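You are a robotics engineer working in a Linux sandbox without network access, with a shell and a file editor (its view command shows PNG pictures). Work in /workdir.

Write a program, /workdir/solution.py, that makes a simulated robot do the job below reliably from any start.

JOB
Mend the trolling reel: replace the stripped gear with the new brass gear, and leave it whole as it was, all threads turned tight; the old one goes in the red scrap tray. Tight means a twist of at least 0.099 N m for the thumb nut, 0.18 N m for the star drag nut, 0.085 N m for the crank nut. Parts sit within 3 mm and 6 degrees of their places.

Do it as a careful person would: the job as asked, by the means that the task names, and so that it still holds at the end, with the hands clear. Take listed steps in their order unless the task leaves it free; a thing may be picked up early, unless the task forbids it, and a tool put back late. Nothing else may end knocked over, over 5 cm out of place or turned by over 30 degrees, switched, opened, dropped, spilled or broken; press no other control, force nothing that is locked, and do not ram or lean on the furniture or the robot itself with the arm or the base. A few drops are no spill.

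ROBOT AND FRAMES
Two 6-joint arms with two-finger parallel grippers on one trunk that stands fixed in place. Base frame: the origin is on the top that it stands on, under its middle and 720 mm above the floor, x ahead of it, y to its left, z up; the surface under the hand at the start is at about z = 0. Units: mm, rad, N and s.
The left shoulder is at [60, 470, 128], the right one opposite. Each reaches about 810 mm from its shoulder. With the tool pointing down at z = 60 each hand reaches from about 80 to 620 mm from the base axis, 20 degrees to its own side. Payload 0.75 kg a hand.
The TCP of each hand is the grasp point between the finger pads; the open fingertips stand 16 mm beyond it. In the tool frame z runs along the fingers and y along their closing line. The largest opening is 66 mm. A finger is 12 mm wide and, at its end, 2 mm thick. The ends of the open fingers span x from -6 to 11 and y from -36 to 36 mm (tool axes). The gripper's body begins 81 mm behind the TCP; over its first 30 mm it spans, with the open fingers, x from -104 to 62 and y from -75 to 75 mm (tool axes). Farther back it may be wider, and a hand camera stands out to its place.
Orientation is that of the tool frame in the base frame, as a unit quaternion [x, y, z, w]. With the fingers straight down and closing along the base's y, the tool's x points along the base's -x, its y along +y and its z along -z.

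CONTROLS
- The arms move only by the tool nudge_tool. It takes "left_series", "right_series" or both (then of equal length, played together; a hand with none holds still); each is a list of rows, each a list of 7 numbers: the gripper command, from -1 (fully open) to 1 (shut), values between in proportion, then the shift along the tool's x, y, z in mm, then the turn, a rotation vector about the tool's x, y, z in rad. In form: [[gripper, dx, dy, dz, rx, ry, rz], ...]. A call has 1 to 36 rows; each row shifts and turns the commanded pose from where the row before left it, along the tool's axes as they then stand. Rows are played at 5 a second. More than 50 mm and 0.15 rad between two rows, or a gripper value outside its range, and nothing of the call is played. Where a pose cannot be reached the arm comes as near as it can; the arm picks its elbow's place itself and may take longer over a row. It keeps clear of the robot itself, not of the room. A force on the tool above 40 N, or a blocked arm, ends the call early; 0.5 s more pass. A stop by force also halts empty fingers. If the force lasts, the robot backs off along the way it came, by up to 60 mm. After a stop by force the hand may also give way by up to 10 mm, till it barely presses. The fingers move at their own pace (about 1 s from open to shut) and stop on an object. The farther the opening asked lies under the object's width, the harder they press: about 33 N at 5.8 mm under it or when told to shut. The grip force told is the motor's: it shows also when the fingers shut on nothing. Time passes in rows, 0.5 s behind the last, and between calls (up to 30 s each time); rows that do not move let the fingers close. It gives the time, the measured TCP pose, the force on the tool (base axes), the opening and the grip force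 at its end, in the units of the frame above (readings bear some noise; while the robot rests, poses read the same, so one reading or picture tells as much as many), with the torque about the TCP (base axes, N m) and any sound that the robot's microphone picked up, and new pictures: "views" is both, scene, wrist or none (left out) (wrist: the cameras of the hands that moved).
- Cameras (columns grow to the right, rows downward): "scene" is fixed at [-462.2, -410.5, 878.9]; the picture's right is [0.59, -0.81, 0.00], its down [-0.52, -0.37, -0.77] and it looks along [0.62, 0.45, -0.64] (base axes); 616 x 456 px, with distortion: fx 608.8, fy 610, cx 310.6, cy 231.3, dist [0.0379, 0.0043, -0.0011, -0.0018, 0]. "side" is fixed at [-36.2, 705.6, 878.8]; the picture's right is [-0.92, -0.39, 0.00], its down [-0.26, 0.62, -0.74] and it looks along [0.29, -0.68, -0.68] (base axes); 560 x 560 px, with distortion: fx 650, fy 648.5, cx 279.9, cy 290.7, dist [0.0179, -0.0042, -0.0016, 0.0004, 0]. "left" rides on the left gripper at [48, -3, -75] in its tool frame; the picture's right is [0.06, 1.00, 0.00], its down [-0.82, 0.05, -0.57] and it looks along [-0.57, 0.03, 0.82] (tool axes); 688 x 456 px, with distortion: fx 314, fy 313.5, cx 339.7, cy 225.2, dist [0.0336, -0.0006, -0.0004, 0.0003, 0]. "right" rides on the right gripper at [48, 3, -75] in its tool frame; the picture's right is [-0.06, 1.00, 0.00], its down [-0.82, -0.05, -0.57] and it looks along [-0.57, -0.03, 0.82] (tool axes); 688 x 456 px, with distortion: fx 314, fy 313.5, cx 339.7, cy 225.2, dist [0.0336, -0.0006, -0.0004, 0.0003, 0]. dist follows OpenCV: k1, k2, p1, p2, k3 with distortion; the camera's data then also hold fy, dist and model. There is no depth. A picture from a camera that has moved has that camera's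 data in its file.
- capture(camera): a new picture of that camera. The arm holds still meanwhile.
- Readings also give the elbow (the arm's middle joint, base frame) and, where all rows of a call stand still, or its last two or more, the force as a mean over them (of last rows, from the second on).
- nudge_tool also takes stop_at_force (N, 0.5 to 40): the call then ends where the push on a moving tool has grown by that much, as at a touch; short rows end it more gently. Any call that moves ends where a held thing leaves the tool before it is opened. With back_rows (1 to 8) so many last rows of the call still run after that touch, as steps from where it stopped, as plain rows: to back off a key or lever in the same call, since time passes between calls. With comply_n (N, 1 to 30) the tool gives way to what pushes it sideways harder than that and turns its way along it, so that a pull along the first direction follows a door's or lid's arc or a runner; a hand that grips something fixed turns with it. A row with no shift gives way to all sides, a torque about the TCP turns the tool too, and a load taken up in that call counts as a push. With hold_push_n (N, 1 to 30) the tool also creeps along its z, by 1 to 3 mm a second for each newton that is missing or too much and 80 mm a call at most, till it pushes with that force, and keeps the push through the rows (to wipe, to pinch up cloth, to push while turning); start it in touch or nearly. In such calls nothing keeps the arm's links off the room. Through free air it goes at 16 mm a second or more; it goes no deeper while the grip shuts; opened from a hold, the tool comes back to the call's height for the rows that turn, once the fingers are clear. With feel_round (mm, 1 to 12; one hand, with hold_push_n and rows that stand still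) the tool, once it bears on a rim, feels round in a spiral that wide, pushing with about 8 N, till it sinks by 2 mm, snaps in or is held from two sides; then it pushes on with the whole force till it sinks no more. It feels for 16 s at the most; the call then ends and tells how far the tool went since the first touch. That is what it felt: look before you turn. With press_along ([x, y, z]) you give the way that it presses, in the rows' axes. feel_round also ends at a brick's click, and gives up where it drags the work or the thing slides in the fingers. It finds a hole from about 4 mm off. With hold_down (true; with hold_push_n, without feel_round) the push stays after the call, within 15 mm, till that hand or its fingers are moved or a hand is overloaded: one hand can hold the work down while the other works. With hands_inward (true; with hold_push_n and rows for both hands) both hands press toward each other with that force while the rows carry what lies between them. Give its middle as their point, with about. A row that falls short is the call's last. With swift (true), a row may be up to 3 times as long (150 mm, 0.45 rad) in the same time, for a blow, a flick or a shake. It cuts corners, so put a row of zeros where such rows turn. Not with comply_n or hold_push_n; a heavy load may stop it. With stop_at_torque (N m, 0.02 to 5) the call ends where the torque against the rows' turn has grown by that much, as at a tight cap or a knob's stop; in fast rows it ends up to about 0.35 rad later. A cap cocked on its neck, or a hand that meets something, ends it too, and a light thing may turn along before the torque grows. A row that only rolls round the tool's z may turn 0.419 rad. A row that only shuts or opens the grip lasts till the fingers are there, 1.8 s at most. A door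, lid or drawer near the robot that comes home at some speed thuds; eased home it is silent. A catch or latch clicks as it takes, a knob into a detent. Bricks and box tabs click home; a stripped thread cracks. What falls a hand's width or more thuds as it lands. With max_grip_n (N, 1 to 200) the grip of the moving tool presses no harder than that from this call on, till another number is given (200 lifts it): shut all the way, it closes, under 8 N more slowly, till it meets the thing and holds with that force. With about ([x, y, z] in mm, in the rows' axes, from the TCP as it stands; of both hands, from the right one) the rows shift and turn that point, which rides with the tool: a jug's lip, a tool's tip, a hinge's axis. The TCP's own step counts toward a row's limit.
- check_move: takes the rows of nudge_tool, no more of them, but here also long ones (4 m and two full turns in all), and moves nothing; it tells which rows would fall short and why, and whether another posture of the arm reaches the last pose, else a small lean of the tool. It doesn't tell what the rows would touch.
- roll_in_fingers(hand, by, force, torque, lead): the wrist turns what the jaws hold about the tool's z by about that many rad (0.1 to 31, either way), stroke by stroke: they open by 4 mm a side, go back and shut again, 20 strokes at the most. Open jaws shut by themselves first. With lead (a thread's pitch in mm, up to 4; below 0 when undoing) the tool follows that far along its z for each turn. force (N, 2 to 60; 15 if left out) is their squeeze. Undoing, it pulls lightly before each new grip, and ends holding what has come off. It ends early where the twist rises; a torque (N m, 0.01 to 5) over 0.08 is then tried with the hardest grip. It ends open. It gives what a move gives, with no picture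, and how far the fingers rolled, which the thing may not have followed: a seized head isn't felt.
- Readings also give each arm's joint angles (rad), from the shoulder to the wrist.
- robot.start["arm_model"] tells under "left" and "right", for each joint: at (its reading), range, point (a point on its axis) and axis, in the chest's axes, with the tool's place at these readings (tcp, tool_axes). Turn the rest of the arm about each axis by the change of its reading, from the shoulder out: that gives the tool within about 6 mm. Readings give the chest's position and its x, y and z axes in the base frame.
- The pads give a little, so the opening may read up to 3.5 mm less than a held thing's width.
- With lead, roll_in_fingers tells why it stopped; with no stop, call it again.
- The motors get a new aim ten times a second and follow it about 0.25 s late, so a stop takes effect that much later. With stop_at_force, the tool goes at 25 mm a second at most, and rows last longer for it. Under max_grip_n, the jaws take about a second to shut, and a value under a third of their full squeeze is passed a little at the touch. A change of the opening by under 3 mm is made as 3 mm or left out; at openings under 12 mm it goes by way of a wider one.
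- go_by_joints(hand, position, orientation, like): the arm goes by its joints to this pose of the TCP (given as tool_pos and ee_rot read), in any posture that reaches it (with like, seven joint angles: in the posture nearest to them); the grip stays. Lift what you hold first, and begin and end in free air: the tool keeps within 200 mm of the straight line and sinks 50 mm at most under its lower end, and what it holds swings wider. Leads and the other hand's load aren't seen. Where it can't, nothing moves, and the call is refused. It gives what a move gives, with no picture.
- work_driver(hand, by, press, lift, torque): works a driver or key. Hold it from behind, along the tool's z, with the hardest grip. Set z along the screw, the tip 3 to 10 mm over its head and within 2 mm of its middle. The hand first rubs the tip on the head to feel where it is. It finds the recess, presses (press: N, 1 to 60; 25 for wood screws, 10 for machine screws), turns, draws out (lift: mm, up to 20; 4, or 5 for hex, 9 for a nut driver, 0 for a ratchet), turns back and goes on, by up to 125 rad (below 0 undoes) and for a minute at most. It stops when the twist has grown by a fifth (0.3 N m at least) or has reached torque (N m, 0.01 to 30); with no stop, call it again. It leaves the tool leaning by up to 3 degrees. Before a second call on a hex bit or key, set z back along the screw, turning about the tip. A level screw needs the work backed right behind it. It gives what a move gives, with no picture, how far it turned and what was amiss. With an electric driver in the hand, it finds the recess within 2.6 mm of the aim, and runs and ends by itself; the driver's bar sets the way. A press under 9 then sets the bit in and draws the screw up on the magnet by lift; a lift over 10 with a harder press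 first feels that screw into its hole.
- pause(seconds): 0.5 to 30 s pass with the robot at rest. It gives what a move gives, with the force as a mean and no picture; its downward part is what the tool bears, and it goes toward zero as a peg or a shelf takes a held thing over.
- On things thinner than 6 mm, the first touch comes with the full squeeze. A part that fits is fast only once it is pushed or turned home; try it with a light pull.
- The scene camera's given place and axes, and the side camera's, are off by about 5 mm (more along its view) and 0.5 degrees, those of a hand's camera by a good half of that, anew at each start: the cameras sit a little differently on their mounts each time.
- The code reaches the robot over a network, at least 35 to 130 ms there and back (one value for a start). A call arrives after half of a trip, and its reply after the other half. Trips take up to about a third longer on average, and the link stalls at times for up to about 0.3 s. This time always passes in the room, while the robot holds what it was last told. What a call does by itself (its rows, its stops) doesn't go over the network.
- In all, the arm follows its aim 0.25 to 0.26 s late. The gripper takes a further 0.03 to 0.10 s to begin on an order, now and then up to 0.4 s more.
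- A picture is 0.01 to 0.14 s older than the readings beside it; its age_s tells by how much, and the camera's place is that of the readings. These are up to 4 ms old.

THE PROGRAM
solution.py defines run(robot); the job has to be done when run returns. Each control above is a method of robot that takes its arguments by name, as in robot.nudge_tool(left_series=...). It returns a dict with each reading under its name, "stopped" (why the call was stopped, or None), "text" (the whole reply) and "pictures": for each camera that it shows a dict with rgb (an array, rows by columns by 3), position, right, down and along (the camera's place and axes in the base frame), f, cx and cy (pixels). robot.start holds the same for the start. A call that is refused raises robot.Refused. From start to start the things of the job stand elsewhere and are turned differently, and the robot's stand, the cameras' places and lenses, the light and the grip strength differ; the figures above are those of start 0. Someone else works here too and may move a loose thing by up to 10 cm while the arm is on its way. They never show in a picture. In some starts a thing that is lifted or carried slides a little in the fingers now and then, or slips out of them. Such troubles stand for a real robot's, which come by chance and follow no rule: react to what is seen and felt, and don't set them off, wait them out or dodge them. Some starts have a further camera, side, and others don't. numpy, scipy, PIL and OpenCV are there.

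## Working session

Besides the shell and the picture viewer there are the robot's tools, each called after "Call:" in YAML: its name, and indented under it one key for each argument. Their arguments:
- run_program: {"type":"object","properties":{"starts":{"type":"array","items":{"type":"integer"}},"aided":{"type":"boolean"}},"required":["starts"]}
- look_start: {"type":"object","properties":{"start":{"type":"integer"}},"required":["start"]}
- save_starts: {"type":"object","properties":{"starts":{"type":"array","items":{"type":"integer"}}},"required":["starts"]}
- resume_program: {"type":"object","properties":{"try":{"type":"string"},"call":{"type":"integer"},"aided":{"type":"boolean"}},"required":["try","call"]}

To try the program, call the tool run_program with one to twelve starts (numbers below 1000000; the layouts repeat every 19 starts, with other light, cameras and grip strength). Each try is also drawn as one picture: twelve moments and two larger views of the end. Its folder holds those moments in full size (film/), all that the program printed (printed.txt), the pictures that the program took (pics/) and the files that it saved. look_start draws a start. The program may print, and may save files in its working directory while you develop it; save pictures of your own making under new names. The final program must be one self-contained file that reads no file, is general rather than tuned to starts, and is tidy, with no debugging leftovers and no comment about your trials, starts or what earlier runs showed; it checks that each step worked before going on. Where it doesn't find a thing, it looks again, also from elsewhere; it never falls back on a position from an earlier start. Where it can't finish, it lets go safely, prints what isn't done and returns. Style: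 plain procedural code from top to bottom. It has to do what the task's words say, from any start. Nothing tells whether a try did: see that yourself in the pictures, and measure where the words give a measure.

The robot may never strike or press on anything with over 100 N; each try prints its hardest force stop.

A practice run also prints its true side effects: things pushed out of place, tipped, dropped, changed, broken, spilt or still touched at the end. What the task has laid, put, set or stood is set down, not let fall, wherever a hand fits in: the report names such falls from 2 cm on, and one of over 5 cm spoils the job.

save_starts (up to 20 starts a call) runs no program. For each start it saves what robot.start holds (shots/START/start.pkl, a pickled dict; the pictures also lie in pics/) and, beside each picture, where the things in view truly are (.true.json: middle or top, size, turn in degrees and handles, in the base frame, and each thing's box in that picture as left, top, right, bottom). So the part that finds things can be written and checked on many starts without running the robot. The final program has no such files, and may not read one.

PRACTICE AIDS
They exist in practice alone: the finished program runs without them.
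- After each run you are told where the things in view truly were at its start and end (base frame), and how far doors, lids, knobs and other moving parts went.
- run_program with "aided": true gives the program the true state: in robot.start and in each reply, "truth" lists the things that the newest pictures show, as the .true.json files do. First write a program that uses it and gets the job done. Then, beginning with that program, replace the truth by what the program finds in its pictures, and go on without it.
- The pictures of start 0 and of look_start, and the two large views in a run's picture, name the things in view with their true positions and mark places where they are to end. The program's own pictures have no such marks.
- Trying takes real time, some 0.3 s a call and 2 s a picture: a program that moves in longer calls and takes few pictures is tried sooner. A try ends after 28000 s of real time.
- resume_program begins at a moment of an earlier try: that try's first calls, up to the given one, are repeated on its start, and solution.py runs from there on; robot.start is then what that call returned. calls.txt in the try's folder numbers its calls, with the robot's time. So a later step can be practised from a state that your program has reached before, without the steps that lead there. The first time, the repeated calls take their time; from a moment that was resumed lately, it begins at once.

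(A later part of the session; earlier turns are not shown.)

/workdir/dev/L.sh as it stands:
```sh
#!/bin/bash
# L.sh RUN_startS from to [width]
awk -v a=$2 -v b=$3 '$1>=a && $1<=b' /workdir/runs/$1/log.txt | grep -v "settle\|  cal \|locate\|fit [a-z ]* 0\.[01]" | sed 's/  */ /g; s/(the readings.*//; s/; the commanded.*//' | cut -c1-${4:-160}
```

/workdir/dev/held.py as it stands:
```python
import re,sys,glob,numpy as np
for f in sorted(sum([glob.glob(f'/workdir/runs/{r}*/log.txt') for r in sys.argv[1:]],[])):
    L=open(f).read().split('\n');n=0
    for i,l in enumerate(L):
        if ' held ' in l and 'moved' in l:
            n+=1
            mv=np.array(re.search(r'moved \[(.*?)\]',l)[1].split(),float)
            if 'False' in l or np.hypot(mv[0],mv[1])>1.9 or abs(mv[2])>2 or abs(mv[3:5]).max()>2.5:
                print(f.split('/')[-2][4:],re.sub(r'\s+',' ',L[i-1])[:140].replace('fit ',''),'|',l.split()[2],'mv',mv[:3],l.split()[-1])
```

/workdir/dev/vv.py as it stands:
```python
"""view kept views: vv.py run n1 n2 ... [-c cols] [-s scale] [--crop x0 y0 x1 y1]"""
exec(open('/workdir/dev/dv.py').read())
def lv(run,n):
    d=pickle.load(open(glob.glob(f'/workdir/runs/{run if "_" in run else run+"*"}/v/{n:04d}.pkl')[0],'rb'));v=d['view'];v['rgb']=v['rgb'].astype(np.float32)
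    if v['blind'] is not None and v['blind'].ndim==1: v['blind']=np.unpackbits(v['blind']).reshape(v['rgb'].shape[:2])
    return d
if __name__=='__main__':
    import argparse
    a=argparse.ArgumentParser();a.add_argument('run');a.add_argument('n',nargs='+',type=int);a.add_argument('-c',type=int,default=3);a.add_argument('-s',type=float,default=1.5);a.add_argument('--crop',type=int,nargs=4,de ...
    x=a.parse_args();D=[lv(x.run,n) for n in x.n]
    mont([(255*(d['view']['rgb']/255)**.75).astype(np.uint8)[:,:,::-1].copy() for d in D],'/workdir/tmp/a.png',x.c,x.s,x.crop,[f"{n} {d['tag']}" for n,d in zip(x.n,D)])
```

```bash
cd /workdir && cat dev/p30*.py dev/p32*.py dev/p34*.py dev/x_common.py
```

```text
# ---------------------------------------------------------------------------------------------
# Seeing: solids are ray-cast into a picture, and their edges are fitted to the picture's edges.
# Pixel coordinates are those of a pinhole camera; the lens's distortion enters on lookup.
# ---------------------------------------------------------------------------------------------


def tones(rgb):
    """Log red/green, log blue/green and log brightness of colours."""
    logs = np.log(rgb + 12.0)
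    return np.stack([logs[..., 0] - logs[..., 1], logs[..., 2] - logs[..., 1], np.log(rgb.mean(-1) + 12.0)], -1)


def make_view(picture, pose=None, bench=None):
    """A picture with its camera's pose, and with the bench's colour in it as a grey card."""
    given = frame(picture["position"], axes=np.array([picture["right"], picture["down"], picture["along"]]).T)
    view = {"rgb": picture["rgb"].astype(np.float32), "pose": twist(untwist(given)) if pose is None else pose,
            "focal": np.array([picture["f"], picture.get("fy", picture["f"])]),
            "centre": np.array([picture["cx"], picture["cy"]]),
            "dist": np.array(picture.get("dist", np.zeros(5)), float), "blind": None}
    view["bench"] = bench_tone(view) if bench is None else bench
    return view


def bench_tone(view):
    """The commonest bright colour of the part of the bench that lies between the arms."""
    spots = np.dstack([pixel_grid((-20, -380), (330, 380), 5), np.zeros((152, 70))])
    rgb, seen = look_up(view, pixels_of(view, carry(inverse(view["pose"]), spots)))
    tone = tones(cv2.blur(rgb, (3, 3)))[seen] if seen.sum() > 200 else tones(view["rgb"][::8, ::8]).reshape(-1, 3)
    tone = tone[tone[:, 2] > np.percentile(tone[:, 2], 90) - 0.9]
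    middle = np.array([-0.17, -0.12])
    for reach in (0.3, 0.15, 0.08, 0.05, 0.05):
        away = np.hypot(*(tone[:, :2] - middle).T)
        near = tone[away <= max(reach, np.percentile(away, 5))]
        middle = np.median(near[:, :2], 0)
    return np.median(near, 0)


def pixels_of(view, points):
    """Pixels of points given in the camera's frame."""
    return points[..., :2] / np.maximum(points[..., 2:], 1.0) * view["focal"] + view["centre"]


def rays_of(view, pixels):
    flat = (np.asarray(pixels, float) - view["centre"]) / view["focal"]
    return np.concatenate([flat, np.ones_like(flat[..., :1])], -1)


def look_up(view, pixels):
    """Colours at a 2-d array of pixels, and which of them are inside the picture and not behind a finger."""
    x, y = np.moveaxis((pixels - view["centre"]) / view["focal"], -1, 0)
    k1, k2, p1, p2, k3 = view["dist"]
    r2 = np.minimum(x * x + y * y, 4.0)
    gain = 1 + r2 * (k1 + r2 * (k2 + r2 * k3))
    u = (x * gain + 2 * p1 * x * y + p2 * (r2 + 2 * x * x)) * view["focal"][0] + view["centre"][0]
    v = (y * gain + p1 * (r2 + 2 * y * y) + 2 * p2 * x * y) * view["focal"][1] + view["centre"][1]
    rows, columns = view["rgb"].shape[:2]
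    seen = (u > 0.5) & (u < columns - 1.5) & (v > 0.5) & (v < rows - 1.5)
    u, v = np.clip(u, 0, columns - 1).astype(np.float32), np.clip(v, 0, rows - 1).astype(np.float32)
    if view["blind"] is not None:
        whole = np.round(pixels).astype(int)
        seen &= view["blind"][np.clip(whole[..., 1], 0, rows - 1), np.clip(whole[..., 0], 0, columns - 1)] == 0
    return cv2.remap(view["rgb"], u, v, cv2.INTER_LINEAR), seen


def likeness(view, rgb, colour):
    """How well colours match a named one, from 0 to 1."""
    if colour not in COLOURS:
        return np.full(rgb.shape[:-1], 0.6)
    tone = tones(rgb) - view["bench"]
    low, high = np.array(COLOURS[colour], float).T
    outside = np.maximum(0, np.maximum(low - tone, tone - high)) / (0.05, 0.05, 0.2)
    return np.exp(-0.5 * (outside ** 2).sum(-1))


def cast(solids, rays):
    """Depth, solid number (-1: none) and face of what rays meet first; all in the camera's frame."""
    depth = np.full(len(rays), np.inf)
    which, face = np.full(len(rays), -1), np.zeros(len(rays), int)
    unit = rays / np.linalg.norm(rays, axis=1, keepdims=True)
    for number, piece in enumerate(solids):
        place = piece["place"]
        middle = carry(place, (0, 0, 0.5))
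        radius = length(place[:3, :3] * (max(1, piece["taper"]), max(1, piece["taper"]), 0.5))
        near = np.flatnonzero(middle @ middle - (unit @ middle) ** 2 < radius ** 2)
        if not len(near):
            continue
        back = np.linalg.inv(place)
        eye, way = back[:3, 3], rays[near] @ back[:3, :3].T
        way[np.abs(way) < 1e-12] = 1e-12
        hits = [((level - eye[2]) / way[:, 2], side) for level, side in ((1, 1), (0, 2))]
        slope = piece["taper"] - 1
        if piece["round"]:
            a = way[:, 0] ** 2 + way[:, 1] ** 2 - (slope * way[:, 2]) ** 2
            b = way[:, :2] @ eye[:2] - slope * way[:, 2] * (1 + slope * eye[2])
            root = b * b - a * (eye[:2] @ eye[:2] - (1 + slope * eye[2]) ** 2)
            hits.append((np.where(root > 0, (-b - np.sqrt(np.abs(root))) / a, -1), 0))
        else:
            hits += [((np.sign(eye[k]) - eye[k]) / way[:, k], 3 + k) for k in (0, 1)]
        for far, side in hits:
            x, y, z = (eye + far[:, None] * way).T
            wide = np.hypot(x, y) / (1 + slope * z.clip(0, 1)) if piece["round"] else np.maximum(abs(x), abs(y))
            good = (far > 0) & (far < depth[near]) & (wide < 1 + 1e-6) & (abs(z - 0.5) < 0.5 + 1e-6)
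            depth[near[good]], which[near[good]], face[near[good]] = far[good], number, side
    return depth, which, face


def outline(view, piece, gap):
    """Points along a solid's edges, about gap pixels apart, and points just further on; unit coordinates."""
    place, taper = piece["place"], piece["taper"]
    steps = view["focal"][0] / max(30.0, place[2, 3]) / gap * np.linalg.norm(place[:3, :3], axis=0)
    paths = []

    def line(a, b):
        count = max(1, int(length((np.array(b) - a) * steps)))
        share = ((np.arange(count) + 0.5) / count)[:, None]
        paths.append([a + (np.array(b) - a) * (share + extra) for extra in (0, 1e-3)])

    corners = [(1, 1), (-1, 1), (-1, -1), (1, -1)]
    for letter, level, radius in (("b", 0.0, 1.0), ("t", 1.0, taper)):
        if letter in piece["edges"] and piece["round"]:
            angles = np.linspace(0, 2 * np.pi, max(8, int(np.pi * radius * (steps[0] + steps[1]))), endpoint=False)
            paths.append([np.c_[radius * np.cos(a), radius * np.sin(a), a * 0 + level] for a in (angles, angles + 1e-3)])
        elif letter in piece["edges"]:
            for k in range(4):
                line(np.array([*corners[k - 1], level]), (*corners[k], level))
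    if "s" in piece["edges"] and piece["round"]:
        eye = np.linalg.inv(place)[:3, 3]
        ratio = (1 + (taper - 1) * eye[2]) / max(1e-9, np.hypot(*eye[:2]))
        for side in (-1, 1) if abs(ratio) < 1 else ():
            angle = np.arctan2(eye[1], eye[0]) + side * np.arccos(ratio)
            line(np.array([np.cos(angle), np.sin(angle), 0]), (taper * np.cos(angle), taper * np.sin(angle), 1))
    elif "s" in piece["edges"]:
        for corner in corners:
            line(np.array([*corner, 0.0]), (*corner, 1))
    return [np.vstack([path[k] for path in paths] + [np.zeros((0, 3))]) for k in (0, 1)]


def visible_edges(view, solids, count, gap=3.0):
    """The edge points of the first count solids (camera's frame), with the colours on their two sides. Those with
    another edge close by are left out, if enough remain."""
    points, ahead, owner = [], [], []
    for number, piece in enumerate(solids[:count]):
        here, next_ = outline(view, piece, gap)
        points.append(carry(piece["place"], here * (1.0005, 1.0005, 1)))
        ahead.append(carry(piece["place"], next_ * (1.0005, 1.0005, 1)))
        owner.append(np.full(len(here), number))
    points, ahead, owner = np.vstack(points), np.vstack(ahead), np.concatenate(owner)
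    pixels = pixels_of(view, points)
    along = pixels_of(view, ahead) - pixels
    normals = along[:, ::-1] * (1, -1) / (np.linalg.norm(along, axis=1, keepdims=True) + 1e-12)
    probes = pixels[:, None] + normals[:, None] * np.array([-2.2, -0.3, 0, 0.3, 2.2])[:, None]
    keep = look_up(view, probes)[1].all(1) & (points[:, 2] > 20)
    points, normals, owner, probes = points[keep], normals[keep], owner[keep], probes[keep]
    depth, which, face = (a.reshape(-1, 5) for a in cast(solids, rays_of(view, probes.reshape(-1, 2))))
    patch = which * 8 + face
    names = np.array([piece["colour"] for piece in solids] + ["around"])[which]
    apart = np.abs(np.diff(depth[:, [1, 3]].clip(0, 1e4))[:, 0]) > 3
    keep = ((depth[:, 2] > points[:, 2] - 0.6) & (patch[:, 1] != patch[:, 3])
            & ((which[:, 1] == owner) | (which[:, 3] == owner))
            & ((names[:, 1] != names[:, 3]) | (which[:, 1] == which[:, 3]) | apart))
    clean = keep & (patch[:, 0] == patch[:, 1]) & (patch[:, 3] == patch[:, 4])
    keep = clean if clean.sum() >= 12 else keep
    return {"points": points[keep], "normals": normals[keep], "owner": owner[keep], "sides": names[keep][:, [1, 3]]}


def edge_scores(view, edges, reach):
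    """For each edge point, along its normal: offsets (pixels), the strength of the edge there, and its fitness."""
    offsets = np.arange(-reach - 3, reach + 3.1, 0.5)
    normals = edges["normals"][:, None]
    line = pixels_of(view, edges["points"])[:, None] + normals * offsets[:, None]
    rgb, seen = look_up(view, line)
    rgb = (rgb + sum(look_up(view, line + side * normals[..., ::-1] * (1, -1))[0] for side in (-1, 1))) / 3
    level = np.exp(view["bench"][2])
    strength = np.linalg.norm(rgb[:, 8:-4] - rgb[:, 4:-8], axis=-1) / level
    fitness = strength / (strength + 0.12) * (strength > 0.05) * seen[:, 2:-10] * seen[:, 10:-2]
    for side, colours in ((0, (rgb[:, :-12] + rgb[:, 2:-10]) / 2), (1, (rgb[:, 12:] + rgb[:, 10:-2]) / 2)):
        for name in set(edges["sides"][:, side]):
            rows = edges["sides"][:, side] == name
            match = likeness(view, colours[rows], name)
            for other in set(edges["sides"][rows, 1 - side]) & set(VIVID) if name not in COLOURS else ():
                facing = edges["sides"][rows, 1 - side] == other
                match[facing] = 1 - 0.8 * likeness(view, colours[rows][facing], other)
            fitness[rows] *= match + 0.02
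    return offsets[6:-6], strength, fitness


def edge_peaks(view, edges, reach):
    """Where the picture has edges along each normal: sub-pixel offsets, and their fitness (0 off the peaks)."""
    offsets, strength, fitness = edge_scores(view, edges, reach)
    before, here, after = strength[:, :-2], strength[:, 1:-1], strength[:, 2:]
    peak = (here > before) & (here >= after)
    finer = 0.25 * (before - after) / np.minimum(before - 2 * here + after, -1e-6)
    return offsets[1:-1] + np.where(peak, finer, 0), fitness[:, 1:-1] * peak


def edge_slopes(view, edges, pivot):
    """How each edge point moves along its normal with a twist about pivot (a pose in the camera's frame)."""
    points, scaled = edges["points"], edges["normals"] * view["focal"]
    pull = np.c_[scaled, -(scaled * points[:, :2]).sum(1) / points[:, 2]] / points[:, 2:]
    return np.c_[pull @ pivot[:3, :3], np.cross(points - pivot[:3, 3], pull) @ pivot[:3, :3]]


def fit_edges(view, edges_at, pivot, sigma, reaches):
    """Move a thing so that its edges, edges_at(motion), fall on the picture's: by a twist about pivot that is
    expected to be within sigma. Gives that motion (base frame), its covariance and how many edges matched."""
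    state, motion, prior = np.zeros(6), np.eye(4), np.diag(1 / np.asarray(sigma) ** 2)
    for reach in reaches:
        edges = edges_at(motion)
        if len(edges["points"]) < 8:
            return {"motion": motion, "share": 0.0, "matched": 0, "covariance": np.linalg.inv(prior)}
        offsets, fitness = edge_peaks(view, edges, reach)
        slopes = edge_slopes(view, edges, inverse(view["pose"]) @ motion @ pivot)
        step = np.zeros(6)
        for blur in np.geomspace(reach * 0.6, max(0.45, reach * 0.2), 8):
            pull = fitness * np.exp(-0.5 * ((offsets - (slopes @ step)[:, None]) / blur) ** 2)
            weight = pull.sum(1) / (pull.sum(1) + 0.12)
            target = (pull * offsets).sum(1) / (pull.sum(1) + 1e-9)
            scaled = slopes.T * weight / (4 * blur ** 2)
            information = scaled @ slopes + prior
            step = np.linalg.solve(information, scaled @ target - prior @ state)
        state = untwist(twist(state) @ twist(step))
        motion = pivot @ twist(state) @ inverse(pivot)
    close = (fitness * (np.abs(offsets - (slopes @ step)[:, None]) < 1.0)).max(1) > 0.1
    return {"motion": motion, "share": float(close.mean()), "matched": int(close.sum()),
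            "covariance": np.linalg.inv(information)}


def fit_solids(view, moving, still, pivot, sigma, reaches=(12, 6, 3, 2)):
    """fit_edges for solids (base frame), among still ones that may hide them."""
    to_camera = inverse(view["pose"])
    still = placed(still, to_camera)
    return fit_edges(view, lambda motion: visible_edges(view, placed(moving, to_camera @ motion) + still, len(moving)),
                     pivot, sigma, reaches)


def pixel_grid(low, high, step):
    return np.stack(np.meshgrid(np.arange(low[0], high[0], step), np.arange(low[1], high[1], step)), -1).astype(float)


def rim_points(shape):
    """Points along the top rims of a shape's solids, some 8 mm apart."""
    points = []
    for piece in shape:
        angles = np.linspace(0, 2 * np.pi, 8 * int(1 + length(piece["place"][:2, :2]) / 10), endpoint=False)
        ring = np.c_[np.cos(angles), np.sin(angles)]
        ring = ring if piece["round"] else ring / np.abs(ring).max(1, keepdims=True)
        points.append(carry(piece["place"], np.c_[ring, np.ones(len(ring))]))
    return np.vstack(points)


def templates(shape, step):
    """A shape from straight above, as a template for each colour and height: plus inside, minus just outside."""
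    radius = step * np.ceil(np.hypot(*rim_points(shape)[:, :2].T).max() / step + 4)
    grid = pixel_grid((-radius, -radius), (radius + step / 2,) * 2, step)
    rays = np.dstack([grid / 1e4, np.full(grid.shape[:2], -1.0)]).reshape(-1, 3)
    which = cast(placed(shape, frame((0, 0, -1e4))), rays)[1].reshape(grid.shape[:2])
    names = np.array([piece["colour"] for piece in shape] + ["around"])[which]
    heights = np.array([round(piece["place"][2, 2:].sum()) for piece in shape] + [0])[which]
    layers = {}
    for name, height in set(zip(names.ravel(), heights.ravel())):
        if name in COLOURS:
            inside = ((names == name) & (heights == height)).astype(np.float32)
            ring = cv2.dilate(inside, np.ones((7, 7))) * (names != name)
            weight = (names == name).sum() ** -0.5
            layers[name, height] = (inside - 0.7 * ring * min(1.0, inside.sum() / (ring.sum() + 1))) * weight
    area = sum(layer.clip(0).sum() for layer in layers.values())
    return {key: (layer / area).astype(np.float32) for key, layer in layers.items()}, radius


def locate(views, shape, middle, reach, yaws, step, count=1):
    """The poses within reach of a point, at its height, where a shape's colours match the views best:
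    a list of (match from 0 to 1, pose)."""
    low, maps, scores = np.array(middle[:2]) - reach, {}, []
    for yaw in yaws:
        layers, radius = templates(placed(shape, frame(yaw=yaw)), step)
        grid = pixel_grid(low - radius, low + 2 * np.array(reach) + radius + step / 2, step)
        for name, height in set(layers) - {key[:2] for key in maps if key[2] == radius}:
            spots = np.dstack([grid, np.full(grid.shape[:2], middle[2] + height)])
            looks = [look_up(view, pixels_of(view, carry(inverse(view["pose"]), spots))) for view in views]
            found = [likeness(view, rgb, name) * seen for view, (rgb, seen) in zip(views, looks)]
            seen = sum(seen * 1.0 for _, seen in looks)
            maps[name, height, radius] = np.where(seen, (sum(found) / seen.clip(1) + np.max(found, 0)) / 2, 0.1)
        scores.append(sum(cv2.matchTemplate(maps[*key, radius].astype(np.float32), layer, cv2.TM_CCORR)
                          for key, layer in layers.items()))
    scores, best = np.array(scores), []
    for _ in range(count):
        turn, row, column = np.unravel_index(np.argmax(scores), scores.shape)
        best.append((float(scores.max()), frame((*(low + step * np.array([column, row])), middle[2]), yaws[turn])))
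        near = int(radius / step)
        scores[:, max(0, row - near):row + near, max(0, column - near):column + near] = -1
    return best


def finger_corners(width, side):
    """A finger's outline as the hand's camera sees it (tool frame): from the root of its back to its tip, and on
    along the far edge of its pad."""
    corners = np.array([(12.56, 10.42, -4), (8.8, 1.0, 16), (8.8, -0.12, 16), (-1.3, -0.12, 16), (-15.7, 3.83, -24)])
    return (corners + (0, width / 2, 0)) * (1, side, 1)


def finger_edges(tool, width):
    """Edge points of both fingers for a tool whose pose is given in the camera's frame."""
    points, ahead = [], []
    for side in (-1, 1):
        corners = carry(tool, finger_corners(width, side)[::side])
        for k, count in enumerate((20, 0, 8, 20)[::side]):
            share = np.linspace(0.15, 0.85, count)[:, None]
            points.append(corners[k] + (corners[k + 1] - corners[k]) * share)
            ahead.append(corners[k] + (corners[k + 1] - corners[k]) * (share + 0.01))
    points, ahead = np.vstack(points), np.vstack(ahead)
    along = ahead[:, :2] / ahead[:, 2:] - points[:, :2] / points[:, 2:]
    return {"points": points, "normals": along[:, ::-1] * (-1, 1) / np.linalg.norm(along, axis=1, keepdims=True),
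            "sides": np.array([("black", "around")] * len(points))}


def finger_mask(view, mount, width):
    """The pixels that the fingers cover."""
    mask = np.zeros(view["rgb"].shape[:2], np.uint8)
    for side in (-1, 1):
        back, *tip, pad = pixels_of(view, carry(inverse(mount), finger_corners(width, side)))
        back, pad = tip[0] + (back - tip[0]) * 2.6, tip[-1] + (pad - tip[-1]) * 6
        outward = np.array([side * 700.0, 0])
        cv2.fillPoly(mask, [np.round([back + outward, back, *tip, pad, pad + outward]).astype(np.int32)], 1)
    return cv2.dilate(mask, np.ones((3, 3), np.uint8))


def find_mount(picture, tool, width):
    """Where a hand's camera truly sits in the tool frame, from the open fingers in its picture; None if unclear."""
    view = make_view(picture)
    view["pose"] = inverse(tool) @ view["pose"]
    fits = [fit_edges(view, lambda motion, shift=shift: finger_edges(inverse(view["pose"]) @ motion @ frame(shift), width),
                      np.eye(4), spread(4, 0.2), (16, 8, 4, 2)) | {"shift": shift}
            for shift in [(x, y, 0) for x in (0, -5, 5) for y in (0, -4, 4)]]
    best = max(fits, key=lambda fit: fit["share"])
    return inverse(best["motion"] @ frame(best["shift"])) @ view["pose"] if best["share"] > 0.6 else None


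import pickle, os, time, traceback
np.set_printoptions(precision=2, suppress=True, linewidth=220)
LOG = open('log.txt', 'w'); SPY = [None]; LAST = {}
def log(*a): print(SPY[0].n if SPY[0] else 0, *a, file=LOG, flush=True)
def deg6(x): return np.r_[x[:3], np.degrees(x[3:])]
class Spy:
    def __init__(s, robot, n0=0): s.r = robot; s.start = robot.start; s.Refused = robot.Refused; s.n = n0; SPY[0] = s
    def __getattr__(s, name):
        def f(**k):
            rep = getattr(s.r, name)(**k); s.n += 1
            extra = [l for l in rep['text'].split('\n') if not l.startswith(('t:', 'left_', 'right_', 'left joints', 'right joints', 'chest', 'every row')) and 'stops so far' not in l]
            if extra and name != 'capture': log('   #', name, ' | '.join(extra)[:300])
            return rep
        return f
def st(tag, arm):
    T = tool_pose(arm); r = arm['reply']; h = arm['hand']
    log('  ', tag, 't', r['t'], 'tip', tips_of(arm).round(1), 'yaw %.1f lean %.1f' % (yaw_of(T @ DOWN), lean_of(T)), 'w', arm['width'], arm['squeeze'], 'F', r[h + '_wrist_force'], 'Tz', r[h + '_ft_torque'][2], 'q6 %.2f' % arm['joints'][5])
def keep(tag, arm, view, job=None):
    os.makedirs('v', exist_ok=True)
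    pickle.dump(dict(view=view | {'rgb': view['rgb'].astype(np.uint8), 'blind': None if view['blind'] is None else np.packbits(view['blind'])}, tool=tool_pose(arm), mount=camera_mount(arm), width=arm['width'], joints=arm['joints'], truth=arm['reply'].get('truth'), tag=tag,
                     job=job and {k: v for k, v in job.items() if k not in ('views', 'arms', 'arm')}), open('v/%04d.pkl' % SPY[0].n, 'wb'))
def save(job, *more):
    stash = [(a, a.pop('robot'), a.pop('reply')) for a in job['arms'].values()]
    views = job['views']; job['views'] = [v | {'rgb': v['rgb'].astype(np.uint8)} for v in views]
    pickle.dump((job, more), open('ck_%d.pkl' % SPY[0].n, 'wb')); log('CHECKPOINT', *more); job['views'] = views
    for a, r, p in stash: a['robot'] = r; a['reply'] = p
def load(robot, run, n):
    job, more = pickle.load(open(f'/workdir/runs/{run}/ck_{n}.pkl', 'rb')); spy = Spy(robot, n)
    for a in job['arms'].values(): a['robot'] = spy; a['reply'] = robot.start
    for v in job['views']: v['rgb'] = v['rgb'].astype(np.float32)
    for a, b in zip(job['parts'], make_parts()): a.update({k: v for k, v in b.items() if k not in ('place', 'pose')})
    return job
TRUE = {'crank nut': 'crank nut', 'crank': 'reel crank', 'star drag nut': 'star drag nut', 'thumb nut': 'thumb nut', 'side cover': 'reel side cover', 'old gear': 'stripped gear', 'new gear': 'new brass gear', 'scrap tray': 'red scrap tray'}
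def truth_of(arm, part, pose=None):
    c = [t for t in arm['reply'].get('truth') or [] if t['name'] == TRUE[part['name']] and 'centre' in t]
    if not c: return ''
    pose = part['pose'] if pose is None else pose
    t = min(c, key=lambda t: length(np.array(t['centre'][:2]) - pose[:2, 3]))
    return f"T {t['centre'][:2]} z{t['foot_top_z'][0]} yaw {t['yaw']} tilt {t['tilt']}"
def ps(p): return f"{p[:3, 3].round(1)} yaw {yaw_of(p):.1f} lean {lean_of(p):.1f}"
def wrapped(name, after, before=None):
    if name not in globals(): return
    f = globals()[name]
    def g(*a, **k):
        n = SPY[0].n
        if before: before(*a, **k)
        r = f(*a, **k); after(r, SPY[0].n - n, *a, **k); return r
    g.__name__ = name
    globals()[name] = g
wrapped('fit_solids', lambda r, n, *a, **k: LAST.update(fit=r))
wrapped('hand_view', lambda r, n, arm: LAST.update(arm=arm))
def _cal(r, n, arm, view, l, o, pivot):
    f = LAST['fit']; log('   cal', r, '%.2f' % f['share'], f['matched'], deg6(gap_between(pivot, inverse(f['motion']) @ pivot)).round(1), 'err', np.degrees(joint_errors(arm)).round(1), arm['errors'][12:15].round(1), deg6(arm['errors'][15:]).round(1))
wrapped('calibrate', _cal)
wrapped('look', lambda r, n, arm, job, *a: keep('look', arm, r, job))
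wrapped('fit_part', lambda r, n, view, job, part, pose, *a, **k: log('   fit', part['name'], '%.2f' % r[0], LAST['fit']['matched'], ps(r[1]), 'by', (r[1] - pose)[:3, 3].round(1), truth_of(LAST['arm'], part, r[1]) if 'arm' in LAST else ''))
wrapped('locate', lambda r, n, v, s, m, reach, *a, **k: log('   locate', [(round(m, 2), p[:2, 3].round().tolist(), round(yaw_of(p))) for m, p in r[:2]]) if np.any(reach) else LAST.update(match=max(LAST.get('match', 0), r[0][0])))
wrapped('sight_on_pin', lambda r, n, *a: log('   on pin', r, 'match %.2f' % LAST.pop('match', 0)))
wrapped('inspect_held', lambda r, n, arm, job, part: log('   held', r, (inverse(FINGERTIPS) @ part['held'])[:3, 3].round(1), deg6(untwist(part['held'] @ part['grip']))[3:].round(1), 'moved', deg6(untwist(inverse(part['gripped']) @ part['held'])).round(1), 'w', arm['width']))
wrapped('settle', lambda r, n, arm, goal, *a, **k: log('   settle', n, np.array(miss(arm, goal)).round(1), 'z %.1f' % tips_of(arm)[2]))
wrapped('set_grip', lambda r, n, arm, o, *a, **k: st('grip', arm) if not o else None)
def _stroke(r, n, arm, part, angle, *a, **k):
    if abs(angle) > 0.1: st(f'stroke {r} z{part["pose"][2, 3]:.1f}', arm)
    else: LAST.setdefault('tw', []).append('%d/%.1f' % (100 * twist_read(arm), arm['width']))
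wrapped('stroke', _stroke)
wrapped('shift_grip', lambda *a, **k: None, lambda *a, **k: log('   twists', *LAST.pop('tw')) if 'tw' in LAST else None)
wrapped('tighten', lambda r, n, *a: log('   twists', *LAST.pop('tw', [])))
wrapped('wrist_friction', lambda r, n, *a: log('   friction %.3f' % r))
wrapped('swing', lambda r, n, arm, h, *a, **k: st('swing %.1f -> %.1f' % (h, r), arm))
wrapped('move', lambda r, n, arm, goal, pace=25, free=True, **k: None if free else st('push to %.1f' % (goal @ FINGERTIPS)[2, 3], arm))
wrapped('free_spot', lambda r, n, *a, **k: log('   spot', ps(r)))
for _n in ('take_off', 'set_down', 'pick_up', 'put_on', 'slide_down', 'start_thread', 'screw_down', 'tighten', 'check_seated', 'set_upright'):
    wrapped(_n, lambda r, n, *a, _n=_n, **k: log('<', _n, n, r), lambda arm, job, part, *a, _n=_n, **k: log('>', _n, part['name'], arm['hand']))
wrapped('search', lambda r, n, job, part: log('< search', n, part['place'], ps(part['pose'])), lambda job, part: log('> search', part['name']))
wrapped('free_hand', lambda r, n, job: log('< free_hand', n), lambda job: log('> free_hand'))
wrapped('persist', lambda r, n, job, step, part: save(job, step.__name__, part['name'], 't', job['arm']['reply']['t'], time.strftime('%H:%M')))
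wrapped('survey', lambda r, n, job: (log('leaflet', ps(job['leaflet']), 'tray', ps(job['parts'][-1]['pose']), 'gear', ps(job['parts'][-2]['pose'])), save(job, 'survey')))
def snap(arm, tag, job=None):
    v = hand_view(arm); keep(tag, arm, v, job); return v
_print = print
def print(*a, **k):
    if 'file' in k: return _print(*a, **k)
    log('!!!', *a); _print(SPY[0].n, *a)
_run = run
def run(robot):
    try: _run(Spy(robot))
    except Exception: log(traceback.format_exc()); _print(traceback.format_exc()[-300:])
```

```bash
cd /workdir && for s in 2 14; do echo "== $s"; n=$(grep -n "slipped" runs/029_start$s/log.txt | head -1 | cut -d: -f2 | cut -d' ' -f1); dev/L.sh 029_start$s $((n-18)) $((n+2)) 190; done; echo; grep -h "left the\|leaves\|slipped\|thud" runs/02[789]_*/log.txt | cut -c1-220
```

```text
== 2
835 twists 24/50.4 33/50.4 37/50.4 39/50.4
835 < tighten 12 True
836 < screw_down 66 None
836 > check_seated star drag nut right
838 fit star drag nut 0.60 137 [ 114. -106.3 115.8] yaw 80.1 lean 0.1 by [-0. -0.3 -0.2] T [107.0, -108.0] z116.0 yaw 44.0 tilt 0
838 on pin True match 0.84
838 < check_seated 2 None
838 CHECKPOINT refit star drag nut t 1758.1 18:03
838 > pick_up crank right
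844 fit crank 0.59 93 [270.9 -87. 0.9] yaw 0.4 lean 0.1 by [ 0.2 -0.9 -0. ] T [262.0, -91.0] z0.0 yaw -90.0 tilt 0
847 fit crank 0.71 163 [270.4 -86.6 0.8] yaw -0.2 lean 0.2 by [-0.5 -0.7 -0.1] T [262.0, -91.0] z0.0 yaw -90.0 tilt 0
850 grip t 1778.5 tip [270.6 -83.5 4.8] yaw 89.3 lean 0.2 w 18.4 33.2 F [-0.6, -1.9, -0.1] Tz -0.01 q6 -0.49
851 < pick_up 13 None
851 > put_on crank right
852 # nudge_tool heard: thud | stopped in row 10 (right hand): the held thing left the tool
852 !!! Trouble: the crank has slipped out of the fingers.
852 > free_hand
== 14
841 fit crank 0.60 109 [ 134.4 -254.9 -0.2] yaw -29.7 lean 0.1 by [0.4 0.2 0. ] T [122.0, -259.0] z0.0 yaw -120.0 tilt 0
843 fit crank 0.75 186 [ 134.8 -254.6 -0.2] yaw -29.7 lean 0.1 by [0.4 0.3 0. ] T [122.0, -259.0] z0.0 yaw -120.0 tilt 0
852 grip t 1772.0 tip [ 136.8 -252.3 2.3] yaw 60.2 lean 0.3 w 18.6 33.0 F [-2.3, -2.7, -0.1] Tz 0.11 q6 0.29
853 < pick_up 18 None
853 > put_on crank right
854 # nudge_tool stopped in row 5 (right hand): the held thing left the tool
854 !!! Trouble: the crank has slipped out of the fingers.
854 > free_hand

548    # nudge_tool stopped in row 7 (right hand): the held thing left the tool; the commanded pose is now the measured one
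548 !!! Trouble: the side cover has slipped out of the fingers.
233    # nudge_tool stopped in row 7 (right hand): the held thing left the tool; the commanded pose is now the measured one
233 !!! Trouble: the right arm was stopped: stopped in row 7 (right hand): the held thing left the tool; the commanded pose is now the measured one.
448    # nudge_tool stopped in row 8 (right hand): the held thing left the tool; the commanded pose is now the measured one
448 !!! Trouble: the old gear has slipped out of the fingers.
489    # nudge_tool stopped in row 6 (right hand): the held thing left the tool; the commanded pose is now the measured one
489 !!! Trouble: the old gear has slipped out of the fingers.
860    # nudge_tool stopped in row 5 (right hand): the held thing left the tool; the commanded pose is now the measured one
860 !!! Trouble: the crank has slipped out of the fingers.
634    # nudge_tool stopped in row 23 (right hand): the held thing left the tool; the commanded pose is now the measured one
854    # nudge_tool stopped in row 5 (right hand): the held thing left the tool; the commanded pose is now the measured one
854 !!! Trouble: the crank has slipped out of the fingers.
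852    # nudge_tool heard: thud | stopped in row 10 (right hand): the held thing left the tool; the commanded pose is now the measured one
852 !!! Trouble: the crank has slipped out of the fingers.
529    # nudge_tool stopped in row 6 (right hand): the held thing left the tool; the commanded pose is now the measured one
529 !!! Trouble: the new gear has slipped out of the fingers.
```

```bash
cd /workdir && dev/L.sh 029_start13 730 752 230; echo; dev/L.sh 029_start15 895 955 170
```

```text
730 stroke True z105.3 t 1493.2 tip [ 138.4 -141.6 112.3] yaw -92.8 lean 0.2 w 14.3 24.7 F [1.0, -4.7, 0.2] Tz 0.03 q6 2.92
734 grip t 1501.9 tip [ 138.7 -140.9 112.5] yaw -123.0 lean 0.2 w 14.6 23.4 F [0.8, -5.6, -0.6] Tz 0.02 q6 -2.84
736 stroke True z104.5 t 1521.3 tip [ 138.5 -140.9 112.2] yaw -92.8 lean 0.2 w 14.5 22.1 F [-1.8, -7.3, -4.0] Tz 0.09 q6 2.92
741 grip t 1532.2 tip [ 138.4 -140.9 112.2] yaw -122.3 lean 0.1 w 15.0 22.1 F [0.3, -4.0, -0.3] Tz -0.04 q6 -2.85
743 # nudge_tool stopped in row 17 (right hand): the force on the tool passed its limit at 40 N 
743 stroke False z104.0 t 1548.9 tip [ 132.8 -132.3 113.1] yaw -57.2 lean 1.8 w 7.0 27.3 F [0.1, 5.9, 5.5] Tz -0.03 q6 2.30
743 > tighten thumb nut right
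750 grip t 1561.8 tip [ 137.8 -140.7 110.1] yaw -32.0 lean 0.1 w 14.6 32.7 F [2.6, 2.8, -1.0] Tz 0.03 q6 1.85

896 grip t 1862.7 tip [ 285.6 -390.7 5.7] yaw -10.8 lean 0.9 w 16.9 32.4 F [-4.8, -1.7, -0.5] Tz 0.04 q6 0.49
897 < pick_up 18 None
897 > put_on crank nut right
901 fit crank nut 0.74 28 [ 102.1 -128.2 188.7] yaw -109.2 lean 1.2 by [-0.1 -0.6 0. ] T [105.0, -128.0] z189.0 yaw 65.0 tilt 1
901 held True [0.1 0.1 6. ] [ 0.2 -1. -0.8] moved [ 0.6 0.1 -0. 0. -0.1 0. ] w 16.9
909 held False [0.1 0.1 6. ] [ 0.2 -1. -0.8] moved [ 0.6 0.1 -0. 0. -0.1 0. ] w 16.1
909 !!! Trouble: the crank nut has shifted in the fingers.
909 > free_hand
911 swing 9.0 -> 11.5 t 1895.9 tip [ 101.2 -112.4 173.8] yaw -110.6 lean 2.9 w 16.1 32.7 F [1.6, 12.4, 2.1] Tz -0.03 q6 -2.92
913 spot [ 45. -270. 0.] yaw 120.0 lean 0.0
913 > set_down crank nut right
917 held False [0.1 0.1 6. ] [ 0.2 -1. -0.8] moved [ 0.6 0.1 -0. 0. -0.1 0. ] w 16.1
919 push to 3.5 t 1913.1 tip [ 44.6 -267.1 6.8] yaw 118.9 lean 0.2 w 16.1 32.4 F [-3.1, -3.5, 7.7] Tz 0.02 q6 -0.47
923 fit crank nut 0.87 41 [ 38.6 -252.8 0.9] yaw 119.7 lean 0.1 by [-1.3 2.5 -0. ] T [41.0, -252.0] z0.0 yaw -88.0 tilt 0
923 < set_down 10 None
925 < free_hand 16
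925 > pick_up crank nut right
929 fit crank nut 0.79 33 [ 38.7 -252.7 0.9] yaw 129.7 lean 0.1 by [-2. 2.2 -0. ] T [41.0, -252.0] z0.0 yaw -88.0 tilt 0
933 fit crank nut 0.84 46 [ 38.7 -252.5 0.9] yaw 129.7 lean 0.2 by [-1.9 2.2 -0. ] T [41.0, -252.0] z0.0 yaw -88.0 tilt 0
938 grip t 1943.2 tip [ 38.6 -252. 5.7] yaw 130.1 lean 0.1 w 16.6 32.5 F [-1.0, -4.8, -0.4] Tz 0.05 q6 -0.64
939 < pick_up 14 None
939 > put_on crank nut right
942 fit crank nut 0.60 21 [ 93.5 -105.5 187.6] yaw -110.5 lean 0.7 by [-0.1 -0.6 -0. ] T [96.0, -106.0] z186.0 yaw 33.0 tilt 1
942 held True [-0.1 0.2 4.9] [ 0.1 -0.1 0.3] moved [ 0.6 0.2 -0. 0. -0.1 0. ] w 16.6
950 fit crank nut 0.26 14 [ 102.3 -108.8 156.8] yaw -110.0 lean 0.8 by [0.3 1. 0. ] T [105.0, -110.0] z155.0 yaw 27.0 tilt 2
950 held False [-0.1 0.2 4.9] [ 0.1 -0.1 0.3] moved [ 0.6 0.2 -0. 0. -0.1 0. ] w 16.9
950 !!! Trouble: the crank nut has shifted in the fingers.
950 > free_hand
952 swing 9.0 -> 9.4 t 1970.8 tip [ 100.9 -111.1 171.2] yaw -109.6 lean 2.2 w 16.9 33.3 F [1.0, 9.1, -1.8] Tz -0.02 q6 -2.94
954 spot [ 45. -270. 0.] yaw 120.0 lean 0.0
954 > set_down crank nut right
```

```bash
cd /workdir && awk '$1>=897 && $1<=1000' runs/029_start15/log.txt | grep -v locate | sed 's/  */ /g' | cut -c1-170 | head -90; python3 dev/vv.py 029_start15 901 909 917 942 950 -s 1.5 --crop 220 130 460 370
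```

```text
897 < pick_up 18 None
897 > put_on crank nut right
901 cal True 0.82 245 [ 0. 0.6 0.5 0.1 -0.2 -0.3] err [-0.6 -0.5 0.5 2.3 -1.4 1. ] [-5.2 -1.2 0.1] [-0. 0.1 -0. -0. -0.3 0. ]
901 fit crank nut 0.74 28 [ 102.1 -128.2 188.7] yaw -109.2 lean 1.2 by [-0.1 -0.6 0. ] T [105.0, -128.0] z189.0 yaw 65.0 tilt 1
901 held True [0.1 0.1 6. ] [ 0.2 -1. -0.8] moved [ 0.6 0.1 -0. 0. -0.1 0. ] w 16.9
908 settle 7 [0.5 0.6 0.3] z 162.4
909 cal True 0.76 329 [ 0.1 -0.2 -0.1 -0.1 -0.1 -0. ] err [-0.6 -0.5 0.5 2.3 -1.3 1. ] [-5.3 -1.2 0.1] [-0. 0.1 -0. -0. -0.3 0. ]
909 fit crank nut 0.02 4 [ 101.8 -110. 156.3] yaw -109.8 lean 0.3 by [0.1 0.1 0. ] T [104.0, -113.0] z152.0 yaw 44.0 tilt 39
909 held False [0.1 0.1 6. ] [ 0.2 -1. -0.8] moved [ 0.6 0.1 -0. 0. -0.1 0. ] w 16.1
909 !!! Trouble: the crank nut has shifted in the fingers.
909 > free_hand
911 swing 9.0 -> 11.5 t 1895.9 tip [ 101.2 -112.4 173.8] yaw -110.6 lean 2.9 w 16.1 32.7 F [1.6, 12.4, 2.1] Tz -0.03 q6 -2.92
913 spot [ 45. -270. 0.] yaw 120.0 lean 0.0
913 > set_down crank nut right
917 fit crank nut 0.02 4 [ 49.1 -272.4 42.3] yaw 119.8 lean 0.7 by [ 0.1 -0.3 0. ] T [50.0, -270.0] z39.0 yaw -87.0 tilt 39
917 held False [0.1 0.1 6. ] [ 0.2 -1. -0.8] moved [ 0.6 0.1 -0. 0. -0.1 0. ] w 16.1
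918 settle 1 [0.8 0.5 0.2] z 13.5
919 push to 3.5 t 1913.1 tip [ 44.6 -267.1 6.8] yaw 118.9 lean 0.2 w 16.1 32.4 F [-3.1, -3.5, 7.7] Tz 0.02 q6 -0.47
923 fit crank nut 0.87 41 [ 38.6 -252.8 0.9] yaw 119.7 lean 0.1 by [-1.3 2.5 -0. ] T [41.0, -252.0] z0.0 yaw -88.0 tilt 0
923 < set_down 10 None
925 < free_hand 16
925 > pick_up crank nut right
929 fit crank nut 0.79 33 [ 38.7 -252.7 0.9] yaw 129.7 lean 0.1 by [-2. 2.2 -0. ] T [41.0, -252.0] z0.0 yaw -88.0 tilt 0
932 settle 3 [0.5 0.1 0.2] z 24.0
933 fit crank nut 0.84 46 [ 38.7 -252.5 0.9] yaw 129.7 lean 0.2 by [-1.9 2.2 -0. ] T [41.0, -252.0] z0.0 yaw -88.0 tilt 0
937 settle 3 [0.2 0.3 0.3] z 5.5
938 grip t 1943.2 tip [ 38.6 -252. 5.7] yaw 130.1 lean 0.1 w 16.6 32.5 F [-1.0, -4.8, -0.4] Tz 0.05 q6 -0.64
939 < pick_up 14 None
939 > put_on crank nut right
942 cal True 0.79 328 [ 0. 0.4 0.3 -0.1 -0.1 -0. ] err [-0.6 -0.4 0.4 2.3 -1.3 0.8] [-5.4 -1.2 0.1] [ 0. 0.1 -0. -0.1 -0.4 0. ]
942 fit crank nut 0.60 21 [ 93.5 -105.5 187.6] yaw -110.5 lean 0.7 by [-0.1 -0.6 -0. ] T [96.0, -106.0] z186.0 yaw 33.0 tilt 1
942 held True [-0.1 0.2 4.9] [ 0.1 -0.1 0.3] moved [ 0.6 0.2 -0. 0. -0.1 0. ] w 16.6
949 settle 7 [0. 0.2 0.4] z 161.6
950 cal True 0.72 324 [ 0. -0.4 -0.1 -0.1 -0.2 -0.1] err [-0.6 -0.5 0.5 2.3 -1.3 0.9] [-5.4 -1.2 0.1] [ 0. 0.1 -0. -0.1 -0.3 0. ]
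950 fit crank nut 0.26 14 [ 102.3 -108.8 156.8] yaw -110.0 lean 0.8 by [0.3 1. 0. ] T [105.0, -110.0] z155.0 yaw 27.0 tilt 2
950 held False [-0.1 0.2 4.9] [ 0.1 -0.1 0.3] moved [ 0.6 0.2 -0. 0. -0.1 0. ] w 16.9
950 !!! Trouble: the crank nut has shifted in the fingers.
950 > free_hand
952 swing 9.0 -> 9.4 t 1970.8 tip [ 100.9 -111.1 171.2] yaw -109.6 lean 2.2 w 16.9 33.3 F [1.0, 9.1, -1.8] Tz -0.02 q6 -2.94
954 spot [ 45. -270. 0.] yaw 120.0 lean 0.0
954 > set_down crank nut right
958 fit crank nut 0.33 16 [ 50.6 -269.9 44.2] yaw 120.1 lean 0.1 by [-0.2 0.1 -0. ] T [53.0, -270.0] z43.0 yaw -103.0 tilt 3
958 held True [0.2 0.1 4.9] [ 0.1 -0. 0.3] moved [ 0.2 0.1 -0. 0. -0. -0. ] w 16.9
959 settle 1 [1.5 0.4 0.2] z 12.4
960 push to 2.4 t 1988.1 tip [ 44.6 -268.8 5.1] yaw 120.2 lean 0.3 w 16.9 33.5 F [1.1, -3.6, 11.0] Tz 0.01 q6 -0.49
964 fit crank nut 0.84 42 [ 43.6 -269.4 0.2] yaw 119.8 lean 0.1 by [-1.3 1.7 -0. ] T [46.0, -269.0] z0.0 yaw -103.0 tilt 0
964 < set_down 10 None
966 < free_hand 16
966 > pick_up crank nut right
970 fit crank nut 0.73 30 [ 43.6 -269.6 0.2] yaw 119.8 lean 0.1 by [-1.5 1.6 -0. ] T [46.0, -269.0] z0.0 yaw -103.0 tilt 0
971 settle 1 [0.6 2. 0.5] z 21.2
972 fit crank nut 0.86 48 [ 43.6 -269.7 0.2] yaw 119.8 lean 0.2 by [-1. 1.9 -0. ] T [46.0, -269.0] z0.0 yaw -103.0 tilt 0
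975 settle 2 [0.6 0.4 0.3] z 5.7
976 grip t 2013.7 tip [ 44.2 -269.4 5.8] yaw 120.1 lean 0.2 w 16.9 33.0 F [0.8, 0.2, 0.1] Tz -0.01 q6 -0.48
977 < pick_up 11 None
977 > put_on crank nut right
980 cal True 0.74 317 [-0.1 0.5 0.1 -0.1 -0.1 -0.1] err [-0.6 -0.4 0.4 2.3 -1.3 0.9] [-5.5 -1.1 0.1] [ 0. 0.1 -0. -0.1 -0.4 0. ]
980 fit crank nut 0.66 25 [ 88.5 -105.6 183.6] yaw -110.1 lean 0.8 by [ 0.1 -0.3 -0. ] T [91.0, -106.0] z183.0 yaw 27.0 tilt 0
980 held True [-0.3 0.1 5.6] [-0.2 -0.1 0.2] moved [ 0.2 0.1 -0. 0. -0.1 0. ] w 16.9
989 settle 9 [0.6 0.8 0.1] z 163.4
990 cal True 0.75 326 [-0.1 0. 0.1 -0. -0.1 -0.1] err [-0.6 -0.4 0.4 2.3 -1.3 0.9] [-5.6 -1.1 0.1] [ 0. 0.1 -0. -0.1 -0.4 0. ]
990 fit crank nut 0.73 30 [ 101.8 -109.5 158. ] yaw -110.1 lean 0.5 by [ 0.1 -0.2 -0. ] T [105.0, -110.0] z157.0 yaw 27.0 tilt 1
990 held True [-0.2 0.1 5.5] [-0.2 -0. 0.2] moved [ 0.2 0.1 -0. -0. -0.1 -0. ] w 16.9
993 settle 3 [0.2 0.3 0.2] z 162.9
994 cal True 0.74 326 [ 0.1 -0.2 0. -0. -0.1 -0.1] err [-0.6 -0.4 0.5 2.3 -1.3 1. ] [-5.6 -1.1 0.1] [ 0. 0.1 -0. -0.1 -0.4 0. ]
994 fit crank nut 0.59 24 [ 101.8 -110.3 157.4] yaw -110.1 lean 0.4 by [ 0. -0.1 -0. ] T [105.0, -111.0] z157.0 yaw 27.0 tilt 1
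994 held True [-0.1 0.1 5.5] [-0.2 -0. 0.2] moved [ 0.1 0.1 -0. -0. -0.1 -0. ] w 16.9
995 swing -9.0 -> -5.3 t 2053.1 tip [ 102. -109.3 157.7] yaw -109.9 lean 0.4 w 16.9 33.0 F [0.2, -9.2, 3.3] Tz 0.07 q6 -2.94
995 > start_thread crank nut right
996 stroke True z150.4 t 2059.9 tip [ 101.8 -109.6 156.7] yaw -85.1 lean 0.8 w 16.9 33.3 F [-1.2, -8.6, 5.5] Tz 0.06 q6 2.91
997 swing 9.0 -> -0.2 t 2061.2 tip [ 101.9 -109.6 156.5] yaw -85.4 lean 0.7 w 16.9 33.3 F [2.5, 23.4, -7.2] Tz -0.01 q6 2.91
998 < start_thread 3 True
1000 < put_on 23 None
1000 > screw_down crank nut right
```

View /workdir/tmp/a.png

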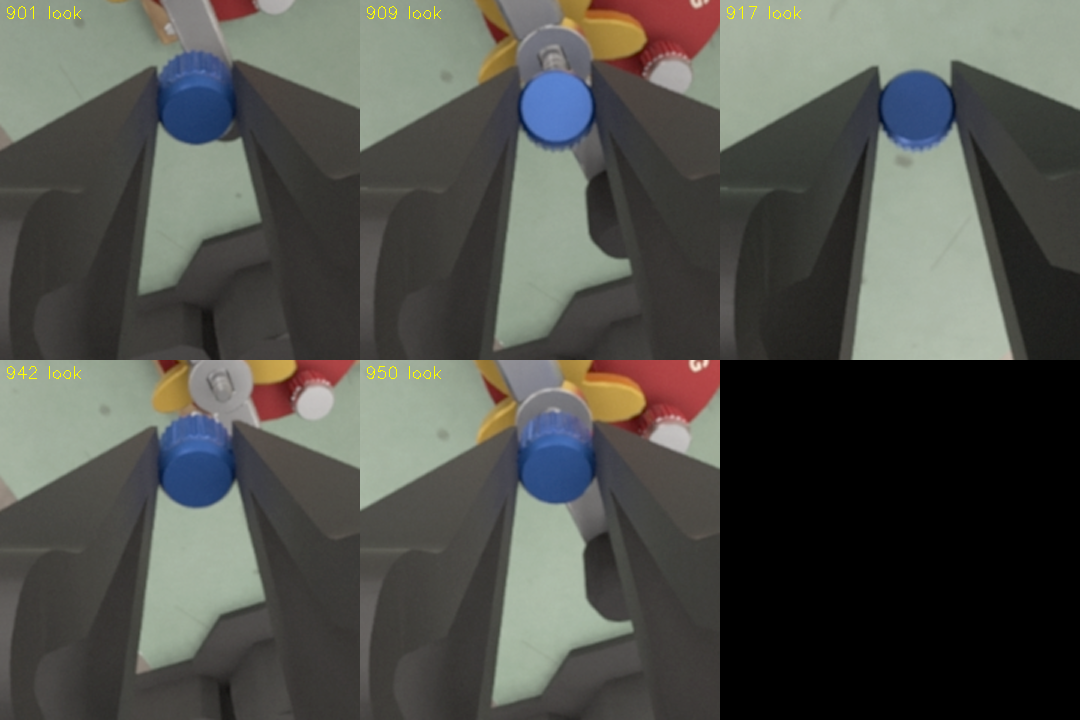

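```bash
cd /workdir && for f in $(grep -l "left the tool" runs/02[789]_*/log.txt); do r=$(basename $(dirname $f)); for n in $(grep "# nudge_tool.*left the tool" $f | cut -d' ' -f1); do echo "== $r $n"; dev/L.sh $r $((n-6)) $((n)) 140 | grep -v "fit \|Trouble\|free_hand" | tail -5; done; done; python3 dev/held.py 2>&1 | tail -20
```

```text
== 028_start15 548
547 grip t 1030.8 tip [ -2.1 -134.2 23.7] yaw -179.2 lean 0.1 w 29.1 33.2 F [0.0, -3.9, 0.0] Tz 0.03 q6 -1.43
548 # nudge_tool stopped in row 7 (right hand): the held thing left the tool
== 028_start16 233
227 held True [ 2.1 -0.5 9.9] [-0.1 -0.4 2.4] moved [ 0.3 -0.5 -0.7 0.1 -0.8 -2.1] w 50.0
233 # nudge_tool stopped in row 7 (right hand): the held thing left the tool
== 028_start16 448
447 grip t 883.7 tip [ 107.8 -105.9 88.1] yaw 0.6 lean 0.5 w 29.4 33.5 F [1.9, -0.6, -0.3] Tz 0.05 q6 1.38
448 # nudge_tool stopped in row 8 (right hand): the held thing left the tool
== 028_start18 489
488 grip t 949.4 tip [197.5 18.3 4.9] yaw 59.9 lean 0.0 w 29.3 33.3 F [0.5, 3.0, -0.2] Tz 0.04 q6 0.26
489 # nudge_tool stopped in row 6 (right hand): the held thing left the tool
== 028_start7 860
858 grip t 1811.3 tip [ 227.5 -221.3 3.9] yaw 60.2 lean 0.0 w 18.4 33.1 F [-2.5, -1.2, -0.3] Tz 0.02 q6 -0.07
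859 < pick_up 14 None
859 > put_on crank right
860 # nudge_tool stopped in row 5 (right hand): the held thing left the tool
== 029_start14 634
628 stroke True z104.5 t 1261.8 tip [146.4 24.2 112.5] yaw -82.0 lean 0.3 w 14.2 22.0 F [1.8, 3.5, -0.5] Tz 0.05 q6 2.91
632 grip t 1270.7 tip [145.9 24.2 112.6] yaw -111.5 lean 0.1 w 14.9 21.8 F [2.0, 9.0, 4.8] Tz 0.01 q6 -2.86
634 # nudge_tool stopped in row 23 (right hand): the held thing left the tool
634 stroke False z104.0 t 1288.0 tip [142.9 36.4 114.7] yaw -81.5 lean 2.7 w 0.0 25.6 F [0.2, 2.5, 1.6] Tz -0.02 q6 2.91
634 > tighten thumb nut right
== 029_start14 854
852 grip t 1772.0 tip [ 136.8 -252.3 2.3] yaw 60.2 lean 0.3 w 18.6 33.0 F [-2.3, -2.7, -0.1] Tz 0.11 q6 0.29
853 < pick_up 18 None
853 > put_on crank right
854 # nudge_tool stopped in row 5 (right hand): the held thing left the tool
== 029_start2 852
850 grip t 1778.5 tip [270.6 -83.5 4.8] yaw 89.3 lean 0.2 w 18.4 33.2 F [-0.6, -1.9, -0.1] Tz -0.01 q6 -0.49
851 < pick_up 13 None
851 > put_on crank right
852 # nudge_tool heard: thud | stopped in row 10 (right hand): the held thing left the tool
== 029_start5 529
528 grip t 1055.4 tip [ 97.2 -286.7 3.7] yaw 0.3 lean 0.2 w 29.2 33.0 F [-1.1, 3.0, -0.7] Tz 0.02 q6 1.32
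529 # nudge_tool stopped in row 6 (right hand): the held thing left the tool
```

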